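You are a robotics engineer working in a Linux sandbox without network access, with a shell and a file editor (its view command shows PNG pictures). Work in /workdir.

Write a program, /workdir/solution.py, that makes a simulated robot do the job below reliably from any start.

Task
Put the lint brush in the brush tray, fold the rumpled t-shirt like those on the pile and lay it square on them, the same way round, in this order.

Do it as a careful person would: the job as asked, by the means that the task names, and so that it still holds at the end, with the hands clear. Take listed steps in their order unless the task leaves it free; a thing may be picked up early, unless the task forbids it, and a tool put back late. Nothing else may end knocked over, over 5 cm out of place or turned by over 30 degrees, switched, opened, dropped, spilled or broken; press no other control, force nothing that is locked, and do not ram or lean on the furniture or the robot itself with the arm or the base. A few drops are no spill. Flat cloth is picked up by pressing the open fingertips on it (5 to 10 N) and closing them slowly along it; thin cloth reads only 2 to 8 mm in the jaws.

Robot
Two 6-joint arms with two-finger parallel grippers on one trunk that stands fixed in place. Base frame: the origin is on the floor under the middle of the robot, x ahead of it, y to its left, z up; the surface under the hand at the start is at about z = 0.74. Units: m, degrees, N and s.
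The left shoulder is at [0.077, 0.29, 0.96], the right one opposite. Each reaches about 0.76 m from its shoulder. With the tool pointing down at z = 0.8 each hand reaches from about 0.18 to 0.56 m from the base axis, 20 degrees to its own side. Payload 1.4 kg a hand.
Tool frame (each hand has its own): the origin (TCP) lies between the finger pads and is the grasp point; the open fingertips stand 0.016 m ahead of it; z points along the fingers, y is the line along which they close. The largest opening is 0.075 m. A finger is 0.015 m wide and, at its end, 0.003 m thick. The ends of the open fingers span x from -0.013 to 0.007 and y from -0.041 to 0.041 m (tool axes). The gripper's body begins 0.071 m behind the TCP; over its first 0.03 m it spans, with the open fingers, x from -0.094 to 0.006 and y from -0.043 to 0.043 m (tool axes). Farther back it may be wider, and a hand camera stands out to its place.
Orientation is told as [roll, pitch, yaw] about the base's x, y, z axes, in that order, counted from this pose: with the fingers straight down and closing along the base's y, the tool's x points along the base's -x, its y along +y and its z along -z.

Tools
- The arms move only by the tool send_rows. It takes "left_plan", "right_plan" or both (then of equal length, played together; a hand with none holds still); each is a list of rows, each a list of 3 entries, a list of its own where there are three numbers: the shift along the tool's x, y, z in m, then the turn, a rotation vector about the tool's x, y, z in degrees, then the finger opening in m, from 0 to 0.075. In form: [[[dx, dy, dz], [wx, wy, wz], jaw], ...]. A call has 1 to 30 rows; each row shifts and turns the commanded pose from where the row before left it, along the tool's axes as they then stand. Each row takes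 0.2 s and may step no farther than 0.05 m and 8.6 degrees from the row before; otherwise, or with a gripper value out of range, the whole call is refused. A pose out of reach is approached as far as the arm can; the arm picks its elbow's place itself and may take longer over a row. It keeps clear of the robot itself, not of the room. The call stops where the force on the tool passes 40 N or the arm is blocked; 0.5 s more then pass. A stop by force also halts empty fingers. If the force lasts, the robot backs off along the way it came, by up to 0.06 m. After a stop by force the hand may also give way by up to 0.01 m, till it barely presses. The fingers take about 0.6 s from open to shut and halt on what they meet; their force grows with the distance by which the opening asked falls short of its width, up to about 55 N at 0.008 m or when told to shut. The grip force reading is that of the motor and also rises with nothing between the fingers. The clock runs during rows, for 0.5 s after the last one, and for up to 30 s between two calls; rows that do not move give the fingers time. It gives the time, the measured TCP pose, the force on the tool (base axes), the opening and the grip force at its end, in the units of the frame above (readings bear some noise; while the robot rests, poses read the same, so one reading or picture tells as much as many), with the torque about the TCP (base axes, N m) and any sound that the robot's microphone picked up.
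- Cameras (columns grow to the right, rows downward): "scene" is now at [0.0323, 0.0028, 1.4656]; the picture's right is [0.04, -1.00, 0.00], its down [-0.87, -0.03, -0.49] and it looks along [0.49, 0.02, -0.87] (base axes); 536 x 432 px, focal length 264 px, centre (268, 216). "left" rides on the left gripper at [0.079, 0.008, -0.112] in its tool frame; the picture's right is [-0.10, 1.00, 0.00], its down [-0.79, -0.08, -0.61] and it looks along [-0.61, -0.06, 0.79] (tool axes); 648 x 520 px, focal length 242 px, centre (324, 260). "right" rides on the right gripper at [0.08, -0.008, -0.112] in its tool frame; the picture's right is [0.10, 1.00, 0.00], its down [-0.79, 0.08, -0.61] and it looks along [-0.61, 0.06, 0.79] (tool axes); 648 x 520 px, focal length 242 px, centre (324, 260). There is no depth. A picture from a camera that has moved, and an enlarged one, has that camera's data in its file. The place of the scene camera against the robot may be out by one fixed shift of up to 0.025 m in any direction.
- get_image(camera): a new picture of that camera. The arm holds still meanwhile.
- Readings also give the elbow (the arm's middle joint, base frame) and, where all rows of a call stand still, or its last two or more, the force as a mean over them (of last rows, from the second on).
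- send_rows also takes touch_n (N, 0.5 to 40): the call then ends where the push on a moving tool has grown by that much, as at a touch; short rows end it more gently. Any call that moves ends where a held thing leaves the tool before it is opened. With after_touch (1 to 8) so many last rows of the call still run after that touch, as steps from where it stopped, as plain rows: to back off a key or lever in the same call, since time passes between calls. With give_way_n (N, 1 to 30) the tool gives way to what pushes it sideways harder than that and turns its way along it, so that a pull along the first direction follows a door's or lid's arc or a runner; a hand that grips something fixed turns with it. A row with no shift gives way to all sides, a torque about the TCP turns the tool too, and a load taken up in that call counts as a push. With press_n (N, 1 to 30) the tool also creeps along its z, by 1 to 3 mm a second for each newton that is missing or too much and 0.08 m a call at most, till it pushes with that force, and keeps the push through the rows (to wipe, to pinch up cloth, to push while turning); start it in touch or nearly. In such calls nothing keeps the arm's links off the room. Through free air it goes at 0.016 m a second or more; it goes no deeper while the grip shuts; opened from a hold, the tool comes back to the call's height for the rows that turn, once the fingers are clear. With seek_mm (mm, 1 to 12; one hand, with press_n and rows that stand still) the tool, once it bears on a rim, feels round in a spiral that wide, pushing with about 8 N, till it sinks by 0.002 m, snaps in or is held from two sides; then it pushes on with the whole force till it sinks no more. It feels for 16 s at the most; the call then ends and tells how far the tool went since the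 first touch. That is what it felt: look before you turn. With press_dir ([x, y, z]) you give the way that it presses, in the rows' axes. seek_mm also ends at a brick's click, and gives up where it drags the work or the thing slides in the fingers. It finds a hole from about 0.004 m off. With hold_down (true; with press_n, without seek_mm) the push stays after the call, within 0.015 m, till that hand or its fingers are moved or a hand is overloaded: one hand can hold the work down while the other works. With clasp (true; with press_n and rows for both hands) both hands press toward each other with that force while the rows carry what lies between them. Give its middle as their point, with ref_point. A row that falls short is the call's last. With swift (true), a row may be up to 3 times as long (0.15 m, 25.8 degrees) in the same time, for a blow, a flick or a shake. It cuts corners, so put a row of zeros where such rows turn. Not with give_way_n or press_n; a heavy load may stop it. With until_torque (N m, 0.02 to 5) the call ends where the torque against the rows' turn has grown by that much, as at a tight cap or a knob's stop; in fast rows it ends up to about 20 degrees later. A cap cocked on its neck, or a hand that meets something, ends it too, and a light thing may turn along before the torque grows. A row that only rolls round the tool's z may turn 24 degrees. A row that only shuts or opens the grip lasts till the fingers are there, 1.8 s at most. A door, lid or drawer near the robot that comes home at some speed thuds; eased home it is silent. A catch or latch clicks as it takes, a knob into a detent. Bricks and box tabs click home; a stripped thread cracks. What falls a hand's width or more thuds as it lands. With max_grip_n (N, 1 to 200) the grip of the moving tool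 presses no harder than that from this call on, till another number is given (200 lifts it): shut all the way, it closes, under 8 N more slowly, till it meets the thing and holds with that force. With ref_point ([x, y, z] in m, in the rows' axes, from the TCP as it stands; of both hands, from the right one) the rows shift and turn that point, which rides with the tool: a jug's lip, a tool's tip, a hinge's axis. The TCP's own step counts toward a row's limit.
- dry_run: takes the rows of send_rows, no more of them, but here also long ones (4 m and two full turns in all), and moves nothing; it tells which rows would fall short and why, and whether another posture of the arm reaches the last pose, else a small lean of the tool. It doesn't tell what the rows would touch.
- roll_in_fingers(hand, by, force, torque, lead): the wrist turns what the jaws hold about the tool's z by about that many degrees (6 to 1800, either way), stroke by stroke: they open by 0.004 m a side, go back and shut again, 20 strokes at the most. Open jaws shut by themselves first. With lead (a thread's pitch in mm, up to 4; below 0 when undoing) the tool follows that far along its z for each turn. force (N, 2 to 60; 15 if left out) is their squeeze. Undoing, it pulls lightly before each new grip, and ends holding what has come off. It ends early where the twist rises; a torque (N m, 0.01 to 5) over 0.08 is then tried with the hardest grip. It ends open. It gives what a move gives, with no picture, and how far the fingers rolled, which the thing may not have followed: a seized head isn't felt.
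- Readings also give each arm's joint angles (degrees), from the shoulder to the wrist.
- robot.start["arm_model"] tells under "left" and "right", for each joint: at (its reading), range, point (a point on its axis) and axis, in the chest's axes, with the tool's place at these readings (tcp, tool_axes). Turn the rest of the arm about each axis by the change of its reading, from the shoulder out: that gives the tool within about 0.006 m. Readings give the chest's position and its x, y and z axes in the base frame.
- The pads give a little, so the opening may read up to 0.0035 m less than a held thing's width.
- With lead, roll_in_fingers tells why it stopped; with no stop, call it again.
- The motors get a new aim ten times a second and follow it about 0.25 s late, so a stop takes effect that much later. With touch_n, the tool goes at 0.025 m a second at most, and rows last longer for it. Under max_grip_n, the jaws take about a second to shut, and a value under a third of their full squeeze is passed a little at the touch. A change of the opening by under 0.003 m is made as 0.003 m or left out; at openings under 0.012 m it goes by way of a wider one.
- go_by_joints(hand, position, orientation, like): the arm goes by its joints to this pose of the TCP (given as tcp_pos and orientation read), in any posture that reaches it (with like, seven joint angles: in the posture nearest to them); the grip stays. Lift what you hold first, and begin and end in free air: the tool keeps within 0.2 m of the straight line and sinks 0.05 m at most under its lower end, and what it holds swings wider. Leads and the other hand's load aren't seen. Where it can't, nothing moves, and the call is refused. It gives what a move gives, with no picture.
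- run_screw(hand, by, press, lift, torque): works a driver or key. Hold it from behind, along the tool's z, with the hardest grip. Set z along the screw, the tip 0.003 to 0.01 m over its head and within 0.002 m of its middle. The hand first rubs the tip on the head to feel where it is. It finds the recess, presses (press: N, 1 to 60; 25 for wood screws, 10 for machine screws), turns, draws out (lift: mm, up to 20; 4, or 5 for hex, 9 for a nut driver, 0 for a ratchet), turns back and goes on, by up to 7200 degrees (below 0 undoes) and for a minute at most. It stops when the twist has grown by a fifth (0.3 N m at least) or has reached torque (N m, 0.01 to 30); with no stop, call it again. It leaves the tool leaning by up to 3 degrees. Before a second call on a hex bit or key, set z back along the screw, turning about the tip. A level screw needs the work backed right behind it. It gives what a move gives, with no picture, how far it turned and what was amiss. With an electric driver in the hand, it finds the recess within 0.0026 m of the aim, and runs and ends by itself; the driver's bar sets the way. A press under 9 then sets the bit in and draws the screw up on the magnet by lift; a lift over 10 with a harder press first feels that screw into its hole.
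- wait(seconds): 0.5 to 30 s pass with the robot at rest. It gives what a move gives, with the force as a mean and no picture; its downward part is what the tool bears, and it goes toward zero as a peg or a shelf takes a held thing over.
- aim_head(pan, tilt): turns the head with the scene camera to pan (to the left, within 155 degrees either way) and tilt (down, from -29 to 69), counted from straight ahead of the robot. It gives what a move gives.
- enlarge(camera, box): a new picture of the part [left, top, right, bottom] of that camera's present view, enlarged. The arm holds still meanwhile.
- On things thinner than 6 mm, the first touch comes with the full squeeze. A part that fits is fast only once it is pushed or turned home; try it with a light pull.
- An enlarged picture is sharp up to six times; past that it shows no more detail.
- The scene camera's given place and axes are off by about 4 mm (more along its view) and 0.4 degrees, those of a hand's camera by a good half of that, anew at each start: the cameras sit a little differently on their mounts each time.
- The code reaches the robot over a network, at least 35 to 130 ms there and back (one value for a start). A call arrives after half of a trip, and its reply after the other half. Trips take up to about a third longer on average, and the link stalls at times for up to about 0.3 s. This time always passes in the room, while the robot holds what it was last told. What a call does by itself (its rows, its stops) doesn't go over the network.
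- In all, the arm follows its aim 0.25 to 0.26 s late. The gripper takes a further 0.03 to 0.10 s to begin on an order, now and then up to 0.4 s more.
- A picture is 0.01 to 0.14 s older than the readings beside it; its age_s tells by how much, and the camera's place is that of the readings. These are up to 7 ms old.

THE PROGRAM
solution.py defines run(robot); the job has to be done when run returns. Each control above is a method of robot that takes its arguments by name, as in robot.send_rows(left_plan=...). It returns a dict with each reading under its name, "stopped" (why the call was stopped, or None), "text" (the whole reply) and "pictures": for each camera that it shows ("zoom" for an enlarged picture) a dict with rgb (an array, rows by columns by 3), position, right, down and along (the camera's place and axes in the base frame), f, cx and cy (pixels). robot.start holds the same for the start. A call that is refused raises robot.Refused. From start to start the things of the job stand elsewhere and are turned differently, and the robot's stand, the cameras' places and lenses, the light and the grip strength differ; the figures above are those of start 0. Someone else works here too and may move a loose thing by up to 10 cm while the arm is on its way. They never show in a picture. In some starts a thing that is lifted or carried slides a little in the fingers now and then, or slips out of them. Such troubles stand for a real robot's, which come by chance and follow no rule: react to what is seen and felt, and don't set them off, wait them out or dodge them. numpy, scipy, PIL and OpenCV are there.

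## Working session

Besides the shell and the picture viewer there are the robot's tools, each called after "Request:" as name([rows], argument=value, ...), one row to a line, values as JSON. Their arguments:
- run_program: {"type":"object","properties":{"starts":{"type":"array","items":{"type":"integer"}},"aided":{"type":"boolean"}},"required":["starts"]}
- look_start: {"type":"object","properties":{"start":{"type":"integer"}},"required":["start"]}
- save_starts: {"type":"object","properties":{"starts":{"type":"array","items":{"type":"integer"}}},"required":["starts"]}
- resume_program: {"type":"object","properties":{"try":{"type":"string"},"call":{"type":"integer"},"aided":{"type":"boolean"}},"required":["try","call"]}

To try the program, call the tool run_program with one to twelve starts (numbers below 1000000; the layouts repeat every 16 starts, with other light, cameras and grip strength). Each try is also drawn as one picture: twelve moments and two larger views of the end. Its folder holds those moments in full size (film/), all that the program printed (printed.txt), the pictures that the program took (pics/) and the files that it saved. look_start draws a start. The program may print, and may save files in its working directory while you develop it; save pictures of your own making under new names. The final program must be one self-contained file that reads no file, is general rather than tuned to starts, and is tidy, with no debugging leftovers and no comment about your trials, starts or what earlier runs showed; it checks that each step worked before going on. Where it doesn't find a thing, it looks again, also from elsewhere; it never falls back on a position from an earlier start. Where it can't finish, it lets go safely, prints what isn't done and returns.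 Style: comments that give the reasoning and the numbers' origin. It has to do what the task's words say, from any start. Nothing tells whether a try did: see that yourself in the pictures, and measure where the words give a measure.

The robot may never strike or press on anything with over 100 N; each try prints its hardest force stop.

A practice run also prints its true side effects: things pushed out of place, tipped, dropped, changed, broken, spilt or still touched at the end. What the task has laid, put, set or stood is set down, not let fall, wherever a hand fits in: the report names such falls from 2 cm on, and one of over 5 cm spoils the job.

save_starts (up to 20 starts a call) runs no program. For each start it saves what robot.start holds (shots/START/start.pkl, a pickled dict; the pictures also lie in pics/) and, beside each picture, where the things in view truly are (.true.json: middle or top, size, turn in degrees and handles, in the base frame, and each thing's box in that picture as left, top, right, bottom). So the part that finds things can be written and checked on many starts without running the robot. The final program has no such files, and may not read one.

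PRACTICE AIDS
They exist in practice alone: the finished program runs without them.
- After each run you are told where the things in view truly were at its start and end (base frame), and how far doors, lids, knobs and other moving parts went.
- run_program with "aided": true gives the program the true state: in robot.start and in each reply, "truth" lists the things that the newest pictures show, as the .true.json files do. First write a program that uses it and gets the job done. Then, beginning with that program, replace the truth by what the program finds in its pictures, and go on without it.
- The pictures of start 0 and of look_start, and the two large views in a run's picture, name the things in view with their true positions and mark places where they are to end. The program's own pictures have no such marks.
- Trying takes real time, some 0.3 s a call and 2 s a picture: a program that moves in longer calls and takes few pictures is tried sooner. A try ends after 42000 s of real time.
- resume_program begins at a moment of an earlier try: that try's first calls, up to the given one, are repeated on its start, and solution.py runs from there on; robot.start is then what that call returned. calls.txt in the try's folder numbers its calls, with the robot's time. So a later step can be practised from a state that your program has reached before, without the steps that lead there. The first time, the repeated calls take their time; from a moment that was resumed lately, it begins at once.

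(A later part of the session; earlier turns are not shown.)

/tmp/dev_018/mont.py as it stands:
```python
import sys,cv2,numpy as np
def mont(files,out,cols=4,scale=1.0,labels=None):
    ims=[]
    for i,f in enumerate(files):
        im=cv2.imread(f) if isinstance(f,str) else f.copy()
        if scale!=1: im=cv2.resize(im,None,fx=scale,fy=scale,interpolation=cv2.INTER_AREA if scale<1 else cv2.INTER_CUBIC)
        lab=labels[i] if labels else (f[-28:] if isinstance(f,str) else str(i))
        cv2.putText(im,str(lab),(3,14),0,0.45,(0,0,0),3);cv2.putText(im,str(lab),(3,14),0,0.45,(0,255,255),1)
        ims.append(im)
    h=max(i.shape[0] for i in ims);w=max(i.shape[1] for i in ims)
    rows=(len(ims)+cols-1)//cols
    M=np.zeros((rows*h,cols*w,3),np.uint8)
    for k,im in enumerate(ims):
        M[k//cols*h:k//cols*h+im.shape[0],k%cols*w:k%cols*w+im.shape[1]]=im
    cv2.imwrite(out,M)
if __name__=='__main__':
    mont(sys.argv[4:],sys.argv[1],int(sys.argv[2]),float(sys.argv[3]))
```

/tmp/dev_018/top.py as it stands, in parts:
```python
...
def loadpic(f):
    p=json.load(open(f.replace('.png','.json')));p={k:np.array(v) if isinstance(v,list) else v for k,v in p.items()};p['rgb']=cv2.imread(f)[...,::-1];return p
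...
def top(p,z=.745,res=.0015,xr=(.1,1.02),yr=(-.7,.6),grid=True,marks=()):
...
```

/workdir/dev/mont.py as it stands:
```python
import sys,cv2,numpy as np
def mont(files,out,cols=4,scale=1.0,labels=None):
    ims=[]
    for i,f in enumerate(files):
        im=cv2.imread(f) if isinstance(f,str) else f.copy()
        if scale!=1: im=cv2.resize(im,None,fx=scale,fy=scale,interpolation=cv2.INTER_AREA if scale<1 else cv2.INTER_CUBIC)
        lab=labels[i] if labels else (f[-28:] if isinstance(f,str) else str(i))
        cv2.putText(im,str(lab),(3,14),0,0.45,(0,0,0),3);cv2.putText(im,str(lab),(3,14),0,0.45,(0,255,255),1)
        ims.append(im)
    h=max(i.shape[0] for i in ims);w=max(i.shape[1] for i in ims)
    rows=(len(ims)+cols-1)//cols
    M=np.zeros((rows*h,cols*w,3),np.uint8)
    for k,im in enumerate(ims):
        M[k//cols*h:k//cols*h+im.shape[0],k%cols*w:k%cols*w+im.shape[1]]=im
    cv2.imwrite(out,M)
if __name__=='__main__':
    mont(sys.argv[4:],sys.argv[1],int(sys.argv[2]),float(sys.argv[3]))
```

```bash
cd /workdir; cat runs/046_start0/log.txt | grep -v "shirt \[" | cut -c1-220 | tail -75; ls runs/046_start0/pics
```

```text
sight left [ 0.269 -0.073] [-0.005 -0.017] 0.018
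#26 send_rows {'left_plan': 2} t=288.3 real=262
      l [0.2541, -0.0834, 0.783] [7.8, 0.4, -88.5] F [-2.2, 6.1, 1.2] w 0.0636 g 0.0
#27 send_rows {'left_plan': 1} t=289.0 real=266
      l [0.257, -0.09, 0.7827] [8.1, -0.3, -88.5] F [-2.2, 6.4, 1.9] w 0.0636 g 0.0
#28 send_rows {'left_plan': 1} t=289.8 real=269
      l [0.2583, -0.0901, 0.7821] [8.1, -0.4, -88.4] F [1.4, -7.5, -1.1] w 0.0636 g 0.1
#29 send_rows {'left_plan': 2} t=290.7 real=277
      l [0.2577, -0.0922, 0.7636] [8.3, -0.8, -88.5] F [-0.2, 0.2, 1.9] w 0.0636 g 0.1
#30 send_rows {'left_plan': 16, 'press_n': 8, 'press_dir': [9.849789799616413e-16, -0.13917310096006516, 0.9902680687415704], 'max_grip_n': 35} t=295.5 real=322
      l [0.2726, -0.0934, 0.7598] [11.5, -0.3, -88.9] F [-1.9, 2.5, 11.4] w 0.0088 g 30.9
#31 send_rows {'left_plan': 2} t=297.0 real=337
      l [0.2641, -0.0824, 0.7884] [8.9, 1.8, -88.8] F [2.1, -8.2, -3.4] w 0.0079 g 38.0
#32 send_rows {'left_plan': 7} t=298.9 real=358
      l [0.2699, -0.0726, 0.7857] [-14.3, -44.1, -79.0] F [4.3, -5.5, -3.1] w 0.0075 g 35.4
#33 send_rows {'right_plan': 28} t=305.1 real=432
      r [0.5433, -0.0876, 0.8114] [11.5, -54.9, 85.2] F [9.8, 0.1, 0.0] w 0.0664 g 0.0
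#34 get_image {'camera': 'right'} t=None real=433
sight right [ 0.502 -0.071] [-0.013 -0.007] 0.017
#35 send_rows {'right_plan': 2} t=306.1 real=446
      r [0.536, -0.107, 0.7801] [12.2, -54.7, 84.7] F [-1.9, 1.1, 2.0] w 0.0664 g 0.1
#36 send_rows {'right_plan': 1} t=307.1 real=459
      r [0.5346, -0.1088, 0.7712] [13.3, -54.6, 83.9] F [-11.5, 1.1, 1.4] w 0.0664 g 0.1
#37 send_rows {'right_plan': 1} t=307.9 real=469
      r [0.5404, -0.1089, 0.7754] [12.6, -54.7, 84.5] F [-9.0, 0.9, 1.7] w 0.0664 g 0.0
#38 send_rows {'right_plan': 2} t=308.8 real=482
      r [0.5401, -0.1102, 0.7571] [13.2, -54.9, 83.8] F [-7.6, 1.0, 4.8] w 0.0664 g 0.1
#39 send_rows {'right_plan': 16, 'press_n': 8, 'press_dir': [0.8328249466231666, -0.1252772049745252, 0.5391736549534765], 'max_grip_n': 35} t=313.2 real=538
      r [0.5229, -0.1101, 0.7565] [-5.5, -56.6, 100.5] F [-2.5, 2.1, 10.4] w 0.0 g 42.5
#40 send_rows {'right_plan': 2} t=314.1 real=549
      r [0.4862, -0.1144, 0.7802] [11.8, -55.5, 85.5] F [8.6, -0.9, -2.4] w 0.0 g 42.0
#41 send_rows {'right_plan': 2} t=315.1 real=560
      r [0.5383, -0.086, 0.8069] [12.5, -55.4, 84.3] F [-13.1, -0.9, 1.5] w 0.0658 g 0.1
#42 get_image {'camera': 'right'} t=None real=561
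sight right [ 0.502 -0.071] [-0.017 -0.007] 0.018
#43 send_rows {'right_plan': 2} t=316.1 real=571
      r [0.5399, -0.1076, 0.7769] [12.7, -55.3, 84.2] F [-4.7, 0.5, 0.8] w 0.0658 g 0.0
#44 send_rows {'right_plan': 2} t=317.1 real=582
      r [0.5382, -0.1074, 0.7573] [13.7, -55.2, 83.3] F [1.3, 0.4, 3.1] w 0.0656 g 0.0
#45 send_rows {'right_plan': 16, 'press_n': 10, 'press_dir': [0.8328249466231665, -0.1252772049745253, 0.5391736549534767], 'max_grip_n': 35} t=321.4 real=637
      r [0.5271, -0.108, 0.7536] [-7.2, -55.5, 102.0] F [-0.3, 1.4, 13.1] w 0.0 g 0.1
#46 send_rows {'right_plan': 2} t=322.4 real=649
      r [0.4839, -0.1134, 0.7666] [12.0, -54.6, 85.5] F [6.8, -0.3, -2.8] w 0.0 g 0.1
#47 send_rows {'right_plan': 2} t=323.3 real=662
      r [0.5379, -0.0859, 0.8098] [12.6, -55.0, 84.3] F [-15.3, -0.8, 1.7] w 0.0658 g 0.1
#48 get_image {'camera': 'right'} t=None real=663
sight right [ 0.502 -0.071] [-0.021 -0.005] 0.018
#49 send_rows {'right_plan': 2} t=324.3 real=675
      r [0.5387, -0.1052, 0.7785] [12.9, -54.9, 84.2] F [2.2, 0.2, -0.1] w 0.0658 g 0.1
#50 send_rows {'right_plan': 1} t=325.1 real=684
      r [0.5385, -0.1067, 0.7766] [12.9, -54.9, 84.2] F [-13.9, 0.8, 1.7] w 0.0658 g 0.0
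#51 send_rows {'right_plan': 2} t=326.0 real=696
      r [0.5369, -0.1072, 0.7571] [14.0, -55.0, 83.4] F [-12.7, 0.6, 2.8] w 0.0658 g 0.0
#52 send_rows {'right_plan': 16, 'press_n': 12, 'press_dir': [0.8328249466231665, -0.12527720497452532, 0.5391736549534767], 'max_grip_n': 35} t=330.4 real=751
      r [0.5285, -0.1073, 0.7533] [-6.2, -55.5, 100.9] F [0.8, 2.2, 14.1] w 0.0 g 0.1
#53 send_rows {'right_plan': 2} t=331.4 real=764
      r [0.4821, -0.1148, 0.7617] [13.7, -54.3, 83.8] F [-2.8, 2.1, -1.7] w 0.0 g 0.0
#54 send_rows {'right_plan': 1} t=332.2 real=775
      r [0.4821, -0.1139, 0.7957] [14.0, -54.2, 83.6] F [-0.8, 0.0, -2.1] w 0.0 g 0.0
#55 send_rows {'left_plan': 2} t=333.2 real=788
      l [0.275, -0.0775, 0.777] [-15.8, -46.0, -78.4] F [-6.5, 4.3, 5.3] w 0.0075 g 35.5
#56 send_rows {'left_plan': 1, 'right_plan': 1} t=338.7 real=862
      l [0.2757, -0.0778, 0.7774] [-15.7, -46.1, -78.6] F [-3.4, 3.2, 4.8] w 0.0453 g 0.1
      r [0.4818, -0.114, 0.7975] [14.6, -54.4, 83.1] F [0.1, 0.1, -1.5] w 0.0453 g 0.0
#57 send_rows {'left_plan': 4, 'right_plan': 4} t=340.1 real=878
      l [0.2725, -0.0761, 0.9198] [-16.2, -45.2, -78.4] F [-2.0, 3.3, -2.9] w 0.0455 g 0.1
      r [0.4844, -0.1122, 0.9136] [15.0, -54.3, 82.8] F [-6.4, 0.2, -2.6] w 0.0453 g 0.1
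#58 send_rows {'right_plan': 21} t=344.8 real=884
      r [0.179, -0.4792, 1.0189] [-1.7, -10.9, -49.4] F [3.6, -2.3, 1.6] w 0.075 g 0.0
#59 send_rows {'left_plan': 14} t=348.2 real=886
      l [0.2033, 0.3309, 1.03] [0.8, -16.0, -0.2] F [0.9, -0.7, 0.3] w 0.0726 g 0.1
#60 enlarge {'camera': 'scene', 'box': [69, 121, 513, 336]} t=None real=887
      things [('lint brush', [0.739, -0.386, 0.756], -57.0, 0, [0.185, 0.048, 0.025]), ('brush tray', [0.726, -0.392, 0.744], -59.0, None, [0.25, 0.1]), ('folded cle', [0.34, -0.412, 0.769], -85.0, 0, [0.286, 0.372, 0.02
#61 enlarge {'camera': 'scene', 'box': [310, 179, 495, 330]} t=None real=887
      things [('lint brush', [0.739, -0.386, 0.756], -57.0, 0, [0.185, 0.048, 0.025]), ('brush tray', [0.726, -0.392, 0.744], -59.0, None, [0.25, 0.1]), ('folded cle', [0.34, -0.412, 0.769], -85.0, 0, [0.286, 0.372, 0.02
176_zoom.json
176_zoom.png
178_left.json
178_left.png
179_right.json
179_right.png
188_zoom.json
188_zoom.png
193_zoom.json
193_zoom.png
194_left.json
194_left.png
195_right.json
195_right.png
199_zoom.json
199_zoom.png
200_zoom.json
200_zoom.png
202_left.json
202_left.png
213_right.json
213_right.png
221_right.json
221_right.png
228_right.json
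228_right.png
241_zoom.json
241_zoom.png
242_zoom.json
242_zoom.png
```

View /workdir/runs/046_start0/film.png

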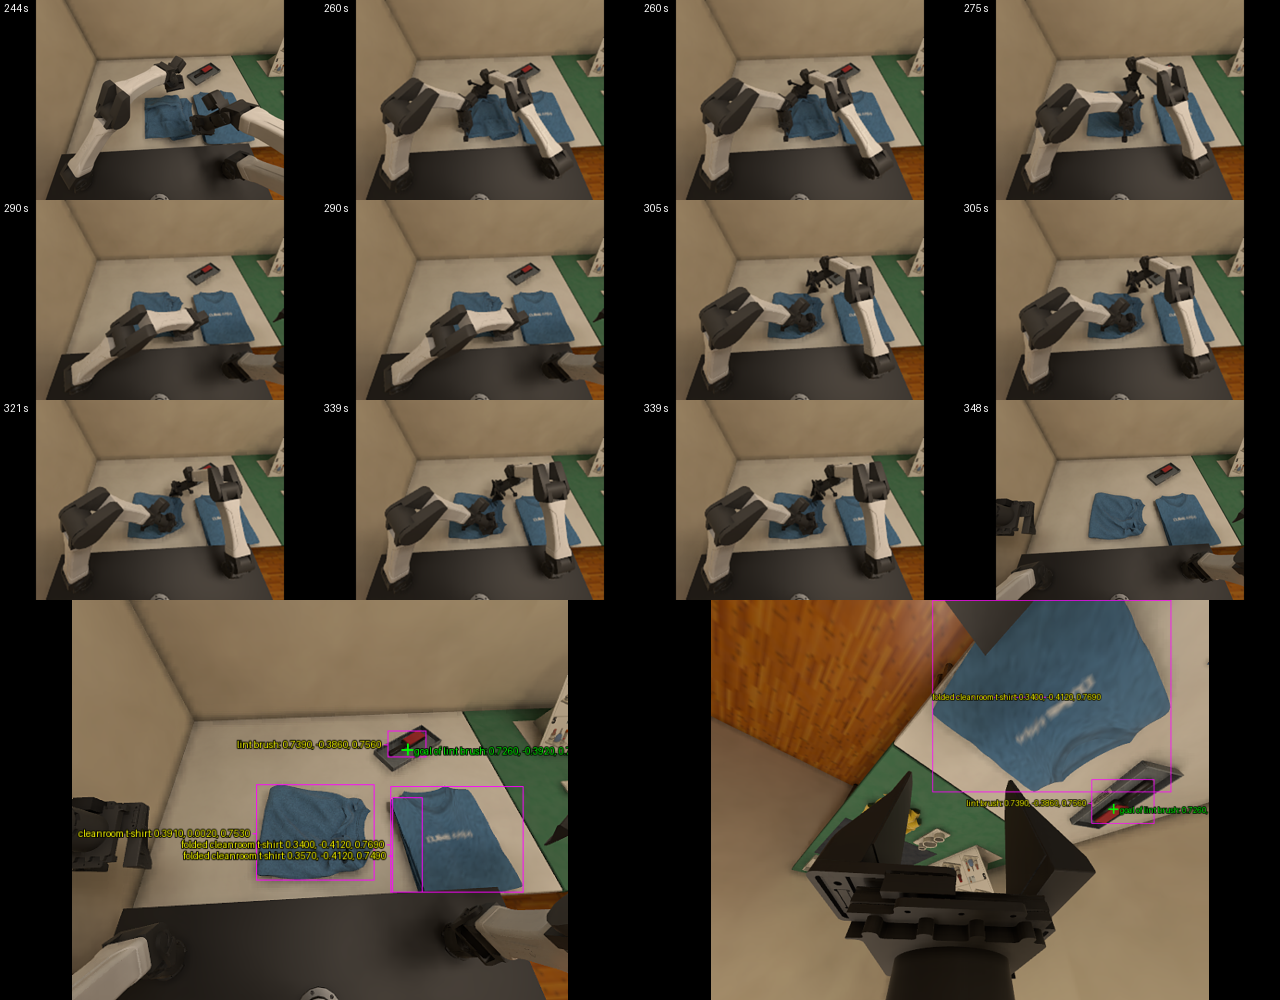

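```bash
cd /workdir; grep -E "packet|dragged|spots|hem " runs/046_start0/log.txt | cut -c1-250; python3 dev/c.py 046_start0 420 188:0,0,2000,2000 193:0,0,2000,2000 / 199:0,0,2000,2000 213:0,0,2000,2000; cat /tmp/simP.py; cat dev/c.py
```

```text
hem [0.244 0.07 ] [0.52  0.076]
spots {'left': array([0.2651689 , 0.05331204]), 'right': array([0.5076864 , 0.06694234])} {'left': array([0.27410298, 0.04244458, 0.7450672 ]), 'right': array([0.51236104, 0.05796416, 0.74988996])}
dragged [0.01  0.078]
== state packet after call 22
packet 1.3 size 0.359 0.341 (array([ 0.24544355, -0.07371488]), array([ 0.56636598, -0.06665876])) [ 0.38712429 -0.1486186 ]
import sys;sys.path.insert(0,'/workdir/dev')
from sim import *
import planP
STRIP=[(.215,.435),(.5,.435),(.5,-.22),(.44,-.245),(.43,-.23),(.36,-.22),(.29,-.23),(.278,-.245),(.22,-.22)]
PLEAT=[(.22,.095),(.5,.08)]+STRIP[2:]
PACK=[(x,y+.055) for x,y in [(.215,.12),(.5,.12)]+STRIP[2:]]
s=stage('pleat',planP.pleat,STRIP);s=stage('hem',planP.fold_hem,PLEAT,strip=s);stage('stack',planP.stack,PACK,strip=s);print(f.now['clock'])
"""c.py run height idx:l,t,r,b ... : brightened crops of a run's pictures (idx counts all its pictures)"""
import sys,glob,cv2,numpy as np
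fs=sorted(glob.glob(f'/workdir/runs/{sys.argv[1]}/pics/*.png'));H=int(sys.argv[2]);rows=[[]]
for a in sys.argv[3:]:
    if a=='/': rows.append([]);continue
    k,_,b=a.partition(':');b=[float(v) for v in b.split(',')] if b else [0,0,1,1]
    i=cv2.imread(fs[int(k)]);h,w=i.shape[:2];i=i[int(b[1]*h):int(b[3]*h),int(b[0]*w):int(b[2]*w)];s=H/i.shape[0]
    i=np.clip(255*(cv2.resize(i,None,fx=s,fy=s,interpolation=cv2.INTER_CUBIC if s>1 else cv2.INTER_AREA)/255.)**.75,0,255).astype(np.uint8)
    cv2.putText(i,fs[int(k)].split('/')[-1][:-4],(3,14),0,.45,(0,255,255),1);rows[-1].append(i)
rows=[np.hstack(r) for r in rows];W=max(r.shape[1] for r in rows)
cv2.imwrite('/workdir/view/a.png',np.vstack([np.pad(r,((0,0),(0,W-r.shape[1]),(0,0))) for r in rows]))Traceback (most recent call last):
  File "/workdir/dev/c.py", line 7, in <module>
    i=cv2.imread(fs[int(k)]);h,w=i.shape[:2];i=i[int(b[1]*h):int(b[3]*h),int(b[0]*w):int(b[2]*w)];s=H/i.shape[0]
                 ~~^^^^^^^^
IndexError: list index out of range
```

View /workdir/view/a.png

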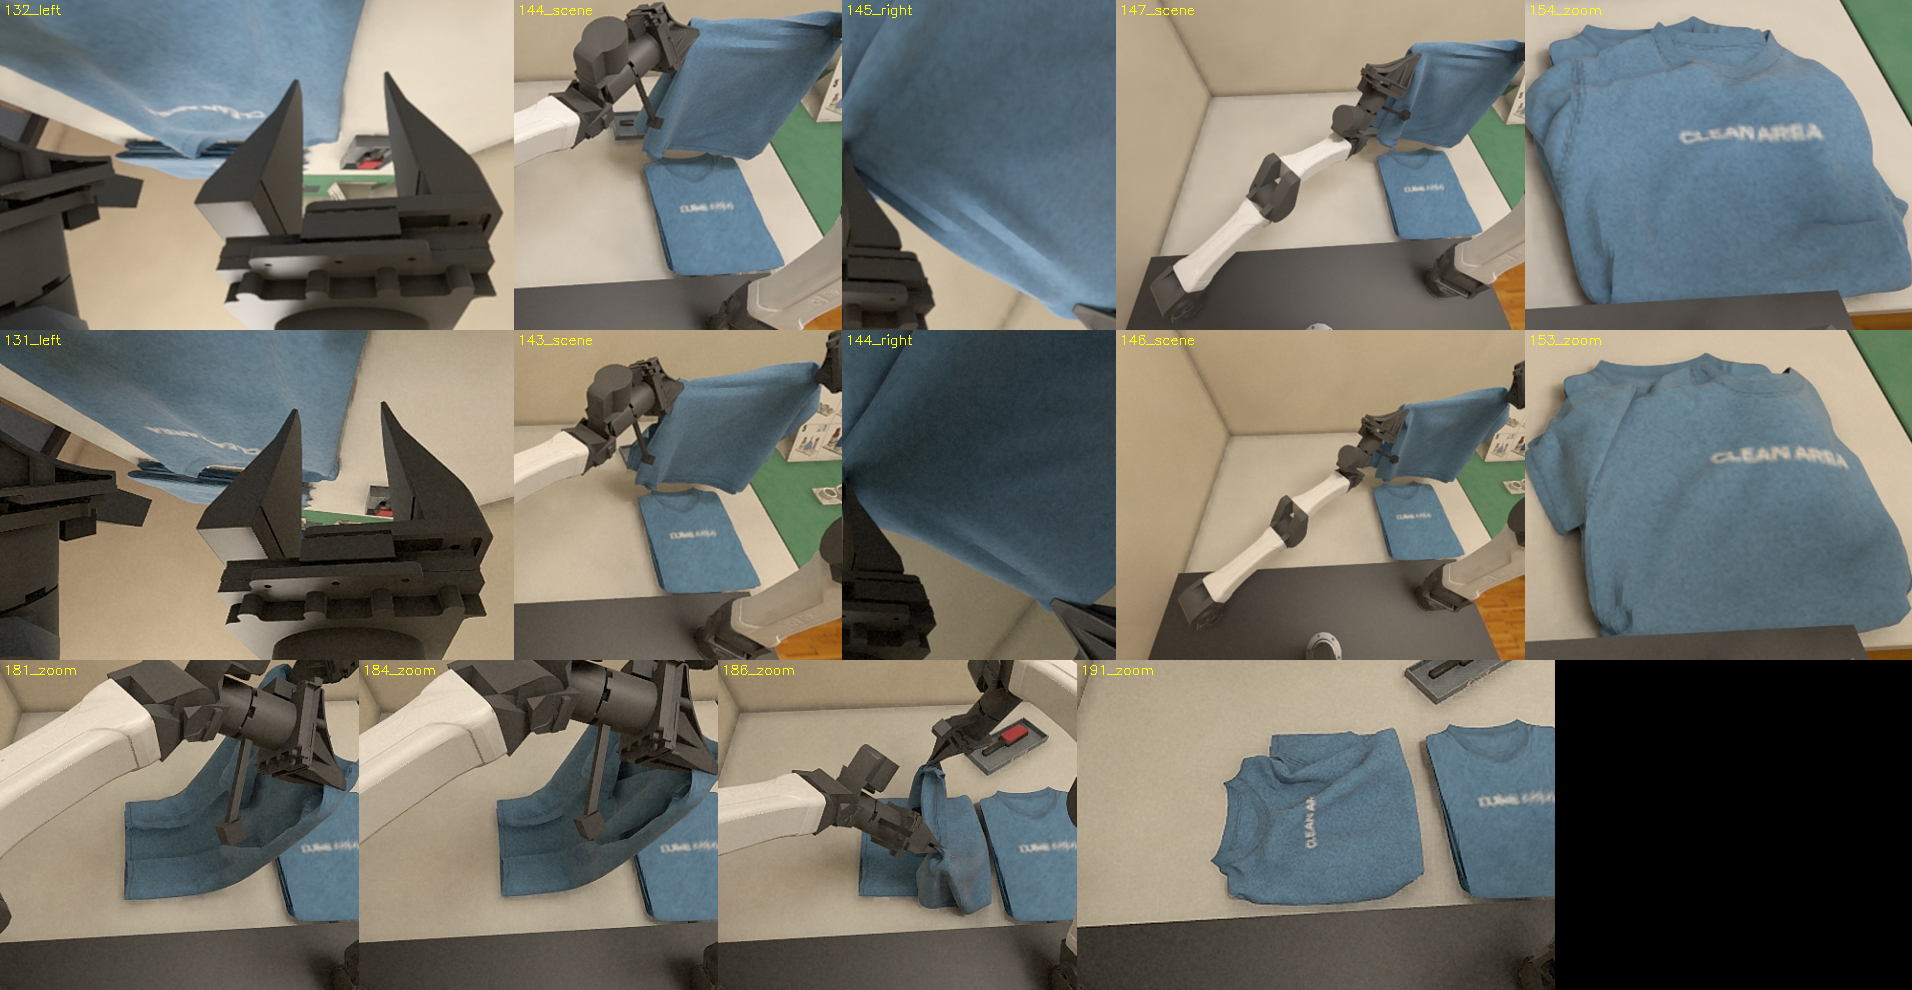

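```bash
cd /workdir; python3 dev/c.py 046_start0 380 3:.1,.1,.8,1 4:.1,.1,.8,1 / 8 10 && echo ok
```

```text
ok
```

View /workdir/view/a.png

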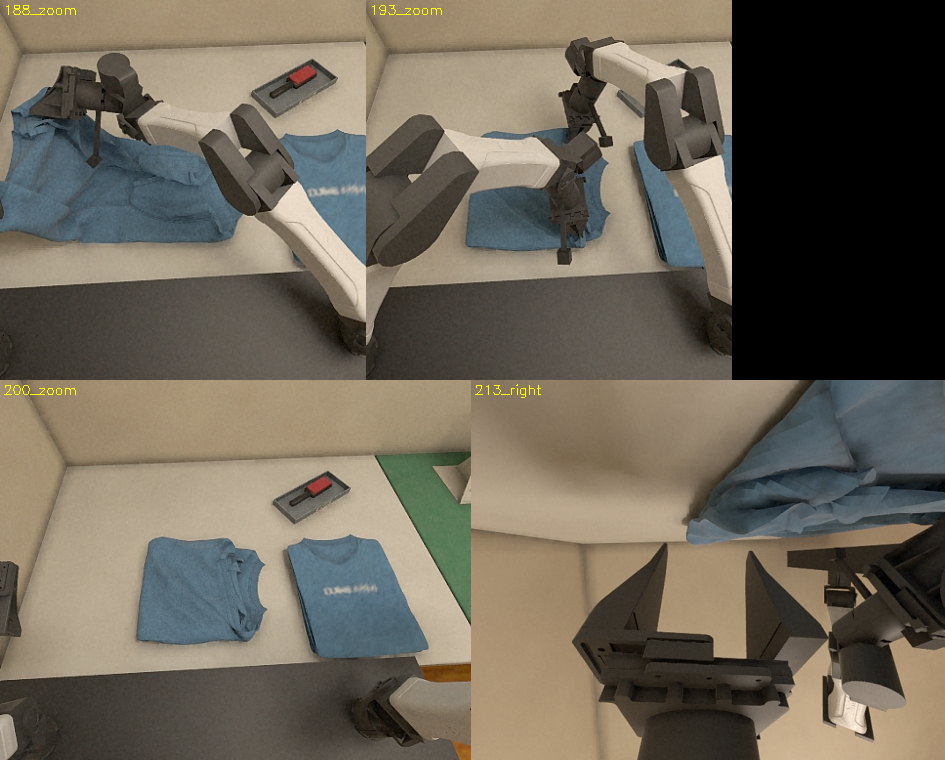

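```bash
cd /workdir; python3 dev/c.py 046_start0 450 0:.2,.2,.75,.9 7 5 && echo ok; ls runs/045_start0/pics | head -12; ls runs/046_start0/film
```

```text
ok
176_zoom.json
176_zoom.png
178_left.json
178_left.png
179_right.json
179_right.png
188_zoom.json
188_zoom.png
193_zoom.json
193_zoom.png
194_left.json
194_left.png
00_244s.png
01_260s.png
02_260s.png
03_275s.png
04_290s.png
05_290s.png
06_305s.png
07_305s.png
08_321s.png
09_339s.png
10_339s.png
11_348s.png
```

View /workdir/view/a.png

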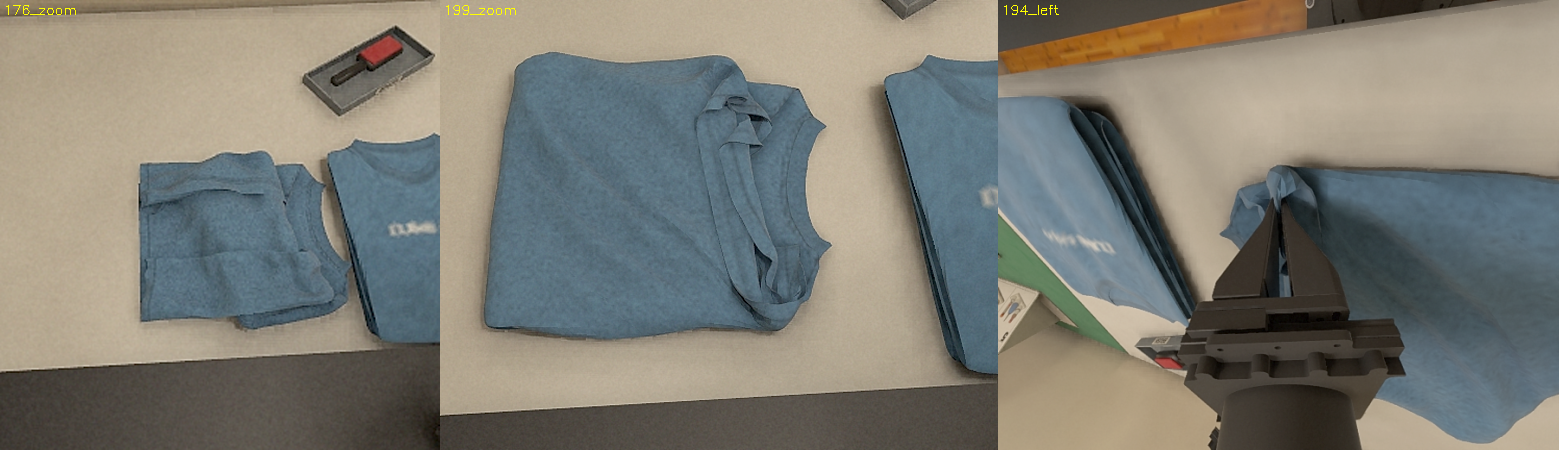

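```bash
cd /workdir; cat dev/st.py; for r in 036 037 038 039 040 041 042 043 044 045 046; do echo $r $(grep -hE "^packet|^dragged|^spots" runs/${r}_start0/log.txt | sed 's/array//g' | cut -c1-200 | head -3); done; diff /tmp/planP_045.py dev/planP.py | head -40
```

```text
"""st.py out cols res run tags [starts]: top view of the first zoom picture after each named state"""
import sys,glob,re,os
from top import *
from mont import mont
out,cols,res,run,tags=sys.argv[1:6];starts=sys.argv[6:];ims=[];lab=[]
for d in sorted(glob.glob(f'runs/{run}_start*'),key=lambda d:int(d.split('start')[-1])):
    s=d.split('start')[-1]
    if starts and s not in starts: continue
    txt=open(d+'/log.txt').read();z=sorted(glob.glob(d+'/pics/*zoom.png'))
    for tag in tags.split(','):
        m=re.search(r'== state '+tag+r'\b',txt)
        k=len(re.findall(r'#\d+ enlarge',txt[:m.start()])) if m else 999
        if k>=len(z):
            continue
        p=loadpic(z[k]);p['position']=p['position']+[.004,.001,-.013]
        yr=(-.6,-.1) if tag=='done' else (float(os.environ.get('Y0',-.3)),.5)
        ims.append(top(p,z=.79 if tag=='done' else .745,res=float(res),xr=(.15,float(os.environ.get('X1',.76))),yr=yr));lab.append(f'{s} {tag}')
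mont(ims,out,int(cols),1,lab)
036 packet 5.0 [ 0.23300385 -0.24603893] [ 0.57552649 -0.22730773] size 0.321 0.345 (([ 0.23956054, -0.21444421]), ([ 0.56235191, -0.18648473])) spots {'left': ([ 0.24807605, -0.22233158]), 'right': ([ 0.52119705, -0.17314106])} {'left': ([ 0.25267224, -0.22042916, 0.74759009]), 'right': ([ 0.5330042 , -0.1812166 , 0.74190988])}
037 packet 3.4 [ 0.22889562 -0.23912898] [ 0.5785003 -0.23763604] size 0.308 0.347 (([ 0.23194183, -0.21131979]), ([ 0.57232495, -0.1908177 ])) spots {'left': ([ 0.24478667, -0.21888383]), 'right': ([ 0.52810024, -0.19223028])} {'left': ([ 0.25218628, -0.22015308, 0.74875638]), 'right': ([ 0.53840219, -0.20128392, 0.74202926])}
038 spots {'left': ([0.24765177, 0.04088255]), 'right': ([0.50777334, 0.06494328])} {'left': ([0.2583594 , 0.03452286, 0.74041169]), 'right': ([0.5142319 , 0.06235497, 0.74758088])}
039 spots {'left': ([0.24765177, 0.04088255]), 'right': ([0.50777334, 0.06494328])} {'left': ([0.2574878 , 0.03519576, 0.74021451]), 'right': ([0.51543631, 0.06495947, 0.74758352])} packet 6.5 [ 0.24327636 -0.25626713] [ 0.53252598 -0.24220555] size 0.321 0.315 (([ 0.23569889, -0.2045538 ]), ([ 0.52878628, -0.17101608])) spots {'left': ([ 0.24782802, -0.21158595]), 'right': ([ 0.49024185, -0.17634474])} {'left': ([ 0.25455922, -0.2102099 , 0.75154981]), 'right': ([ 0.50385522, -0.17831203, 0.74173281])}
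040 packet 1.3 0 0 size 0.318 0.328 (([ 0.23195009, -0.17479725]), ([ 0.52887833, -0.16826869]))
041 packet 1.3 0 0 size 0.318 0.328 (([ 0.23195009, -0.17479725]), ([ 0.52887833, -0.16826869])) spots {'left': ([ 0.2416835 , -0.18592576]), 'right': ([ 0.4919334 , -0.17517156])} {'left': ([ 0.25167341, -0.18774916, 0.74731829]), 'right': ([ 0.48172082, -0.17359904, 0.74658021])}
042 packet 1.3 0 0 size 0.318 0.328 (([ 0.23195009, -0.17479725]), ([ 0.52887833, -0.16826869])) spots {'left': ([ 0.2416835 , -0.18392576]), 'right': ([ 0.47138655, -0.16918828])} {'left': ([ 0.25336628, -0.185586 , 0.74702262]), 'right': ([ 0.47829806, -0.17353852, 0.74558181])}
043 packet 1.3 0 0 size 0.318 0.328 (([ 0.23195009, -0.17479725]), ([ 0.52887833, -0.16826869])) spots {'left': ([ 0.2396835 , -0.17792576]), 'right': ([ 0.46355608, -0.1610454 ])} {'left': ([ 0.2483616 , -0.18411586, 0.74690899]), 'right': ([ 0.46282038, -0.15834542, 0.74655426])}
044 spots {'left': ([0.24805237, 0.04644495]), 'right': ([0.50577274, 0.06876952])} {'left': ([0.26036605, 0.03286301, 0.74516553]), 'right': ([0.51053963, 0.06130616, 0.74954701])} dragged [0.01 0.083] packet 1.3 size 0.342 0.351 (([ 0.23728103, -0.10690354]), ([ 0.56420201, -0.09971552])) [ 0.38712429 -0.1436186 ] [ 0.48956126 -0.16237139]
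045 spots {'left': ([0.2651689 , 0.05331204]), 'right': ([0.5076864 , 0.06694234])} {'left': ([0.2752017 , 0.04207255, 0.74496633]), 'right': ([0.51105285, 0.05953904, 0.750209 ])} dragged [-0.005 0.04 ] packet 1.3 size 0.352 0.316 (([ 0.23516798, -0.14461898]), ([ 0.55009186, -0.13769475])) [ 0.37212429 -0.1866186 ] [ 0.47440739 -0.19837308]
046 spots {'left': ([0.2651689 , 0.05331204]), 'right': ([0.5076864 , 0.06694234])} {'left': ([0.27410298, 0.04244458, 0.7450672 ]), 'right': ([0.51236104, 0.05796416, 0.74988996])} dragged [0.01 0.078] packet 1.3 size 0.359 0.341 (([ 0.24544355, -0.07371488]), ([ 0.56636598, -0.06665876])) [ 0.38712429 -0.1486186 ]
78c78
< def fold_hem(body, pile, strip, land=0.03, drag=0.055):
---
> def fold_hem(body, pile, strip, land=0.055, drag=0.05):
120c120
< def stack(body, pile, strip, below=0.045):
---
> def stack(body, pile, strip, below=0.078):
129,132c129,132
<     top = ends_of_line(plan, mask, shoulders + 0.102 * across, axis)[0]
<     body.robot.log('packet', round(turned, 1), 'size', np.ptp(edge @ axis).round(3), np.ptp(edge @ across).round(3), sides, shoulders, top)
<     deep = max(0.02, (shoulders - sides[0]) @ across - 0.128 + 0.018)
<     grips = {"left": Grip(sides[0], heading(turned + 2), turned - 88, deep, 0.068, dip=8, sweep=max(deep - 0.024, 0.002)), "right": Grip(top, axis, turned, 0.03, 0.075, dip=10, sweep=0.003)}
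---
>     body.robot.log('packet', round(turned, 1), 'size', np.ptp(edge @ axis).round(3), np.ptp(edge @ across).round(3), sides, shoulders)
>     deep = [max(0.018, abs((shoulders - side) @ across) - 0.132 + 0.016) for side in sides]
>     grips = {"left": Grip(sides[0], heading(turned), turned - 90, deep[0], 0.064, dip=8, sweep=max(deep[0] - 0.022, 0.002)),
>              "right": Grip(sides[1], heading(turned + 183), turned + 93, deep[1], 0.066, dip=10, lean=24, sweep=max(deep[1] - 0.022, 0.002))}
134c134
<     body.must({"left": (None, tilt(48, -105) @ attitude(-60), None)})
---
>     body.must({"left": (None, tilt(48, -100) @ attitude(-85), None)})
137,139c137,138
<     body.robot.get_image(camera='right')
<     pair = Pair(body, (spots["right"] - spots["left"]) @ across + 0.004)
<     mid = (spots["left"] + spots["right"]) / 2
---
>     pair = Pair(body, (body.touch["right"] - body.touch["left"])[:2] @ across + 0.008)
>     mid = (body.touch["left"] + body.touch["right"])[:2] / 2
145c144
<     end = pile.middle + body.offset() + (hang - over) / 2 * ahead - (held - shoulders) @ across * left
---
>     end = pile.middle + body.offset() + (hang - over) / 2 * ahead
147d145
<     reach = 0.02 * left
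154,156c152
<     go([(mid + 0.025 * axis, 0.85, turned, (-75, 58, 0), (0, 5, 0)), (mid + 0.09 * axis, 0.95, turned, (-70, 75, 0), (0, 0, 0))], 0.03)
<     body.look()
<     go([(mid + 0.14 * axis, 1.06, turned, (-60, 80, 0), (0, 0, 0)), (mid + 0.08 * axis, high, turned - 10, (-50, 80, 0), (-10, 10, 0))], 0.03)
---
```

```bash
cd /workdir; cat dev/top.py; cat > /tmp/v.py <<'E'
import sys,glob;sys.path.insert(0,'/workdir/dev')
from top import *
from mont import mont
ims=[];lab=[]
for a in sys.argv[3:]:
    run,ks=a.split(':');z=sorted(glob.glob(f'/workdir/runs/{run}/pics/*zoom.png'))
    for k in ks.split(','):
        p=loadpic(z[int(k)]);p['position']=p['position']+[.004,.001,-.013]
        ims.append(top(p,z=.745,res=float(sys.argv[2]),xr=(.17,.65),yr=(-.3,.46)));lab.append(run[:3]+' '+z[int(k)][-12:-9])
mont(ims,'/workdir/view/a.png',int(sys.argv[1]),1,lab)
E
ls runs/036_start0/pics/*zoom.png | xargs -n1 basename | tr '\n' ' '; python3 /tmp/v.py 3 .0015 036_start0:1,2,3 045_start0:1,2,4 046_start0:1,2,4
```

```text
import sys,json,cv2,numpy as np
def loadpic(f):
    p=json.load(open(f.replace('.png','.json')));p={k:np.array(v) if isinstance(v,list) else v for k,v in p.items()};p['rgb']=cv2.imread(f)[...,::-1];return p
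def proj(p,X):
    d=np.asarray(X)-p['position'];z=d@p['along']
    return np.stack([p['cx']+p['f']*(d@p['right'])/z,p['cy']+p['f']*(d@p['down'])/z],-1)
def ray(p,u,v,z=.74):
    d=p['along']+p['right']*(u-p['cx'])/p['f']+p['down']*(v-p['cy'])/p['f']
    return p['position']+d*(z-p['position'][2])/d[2]
def top(p,z=.745,res=.0015,xr=(.1,1.02),yr=(-.7,.6),grid=True,marks=()):
    xs=np.arange(xr[1],xr[0],-res);ys=np.arange(yr[1],yr[0],-res)
    X=np.stack(np.broadcast_arrays(xs[:,None],ys[None],z),-1);uv=proj(p,X).astype(np.float32)
    im=cv2.remap(np.ascontiguousarray(p['rgb'][...,::-1]),uv[...,0]-.5,uv[...,1]-.5,cv2.INTER_CUBIC)
    if grid:
        for x in np.arange(np.ceil(xr[0]*10),xr[1]*10)/10:
            v=int((xr[1]-x)/res);cv2.putText(im,f'{x:.1f}',(0,v+4),0,.35,(0,0,255),1)
            for y in np.arange(np.ceil(yr[0]*10),yr[1]*10)/10: cv2.circle(im,(int((yr[1]-y)/res),v),1,(0,0,255),-1)
        for y in np.arange(np.ceil(yr[0]*10),yr[1]*10)/10: cv2.putText(im,f'{y:.1f}',(int((yr[1]-y)/res)-10,im.shape[0]-4),0,.35,(0,0,255),1)
    for m in marks: cv2.drawMarker(im,(int((yr[1]-m[1])/res),int((xr[1]-m[0])/res)),(0,255,0),0,8)
    return im
if __name__=='__main__':
    from mont import mont
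    mont([top(loadpic(f),res=float(sys.argv[3])) for f in sys.argv[4:]],sys.argv[1],int(sys.argv[2]),1,[f[-30:] for f in sys.argv[4:]])
144_zoom.png 158_zoom.png 162_zoom.png 176_zoom.png 187_zoom.png 192_zoom.png 212_zoom.png 222_zoom.png 228_zoom.png 229_zoom.png 
```

View /workdir/view/a.png

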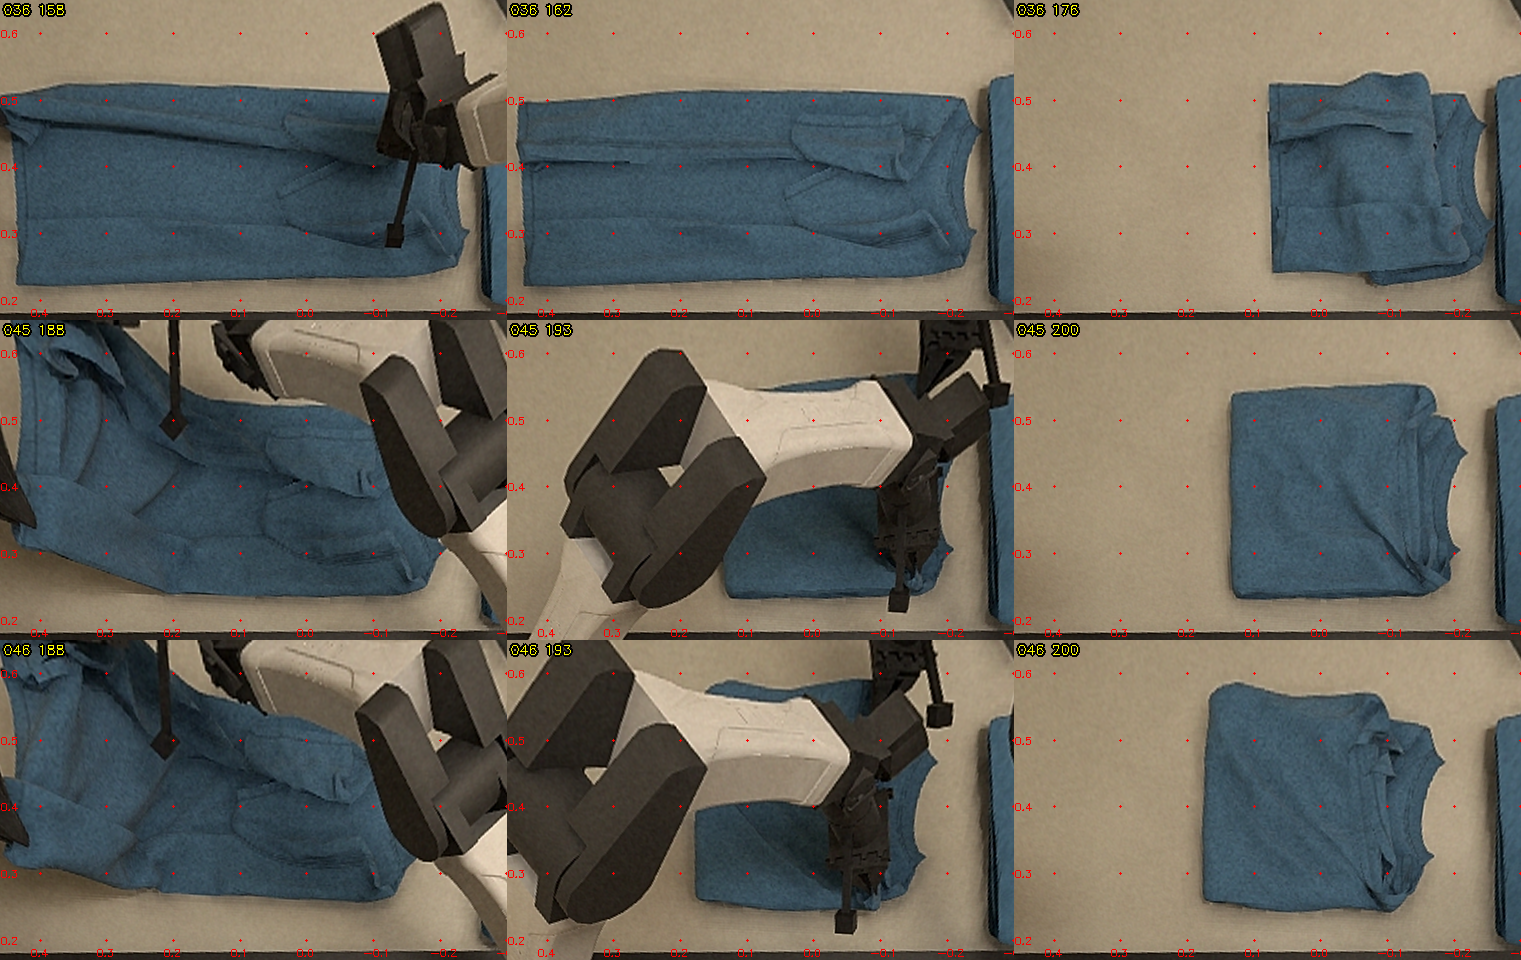

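```bash
cd /workdir; for r in 032 033 034 035 037 038 039 044; do echo $r $(ls runs/${r}_start*/pics/*zoom.png | xargs -n1 basename | sed 's/_zoom.png//' | tr '\n' ' '); done; python3 /tmp/v.py 3 .0015 036_start0:4,5 037_start0:2 039_start0:1,2,3 044_start0:1,2,4
```

```text
032 004 019 031 042 043 044 058 079 102 128 150 151 004 019 031 042 043 044 058 080 105 130 153 154 004 019 031 041 042 043 057 079 104 129 152 153 004 019 032 042 043 044 058 080 103 128 151 152 004 017 027 028 029 043 065 088 112 134 135 004 018 030 041 042 043 057 080 105 133 157 158
033 143 156 160 202 203
034 144 158 162 188 189
035 144 158 162 181 184 186 191 207 208
037 177 188 190 192 194 199 203 224 234 239 240
038 178 195 196
039 178 188 192 197 198 218 228 233 234
044 175 187 192 198 199 219 229 235 236
```

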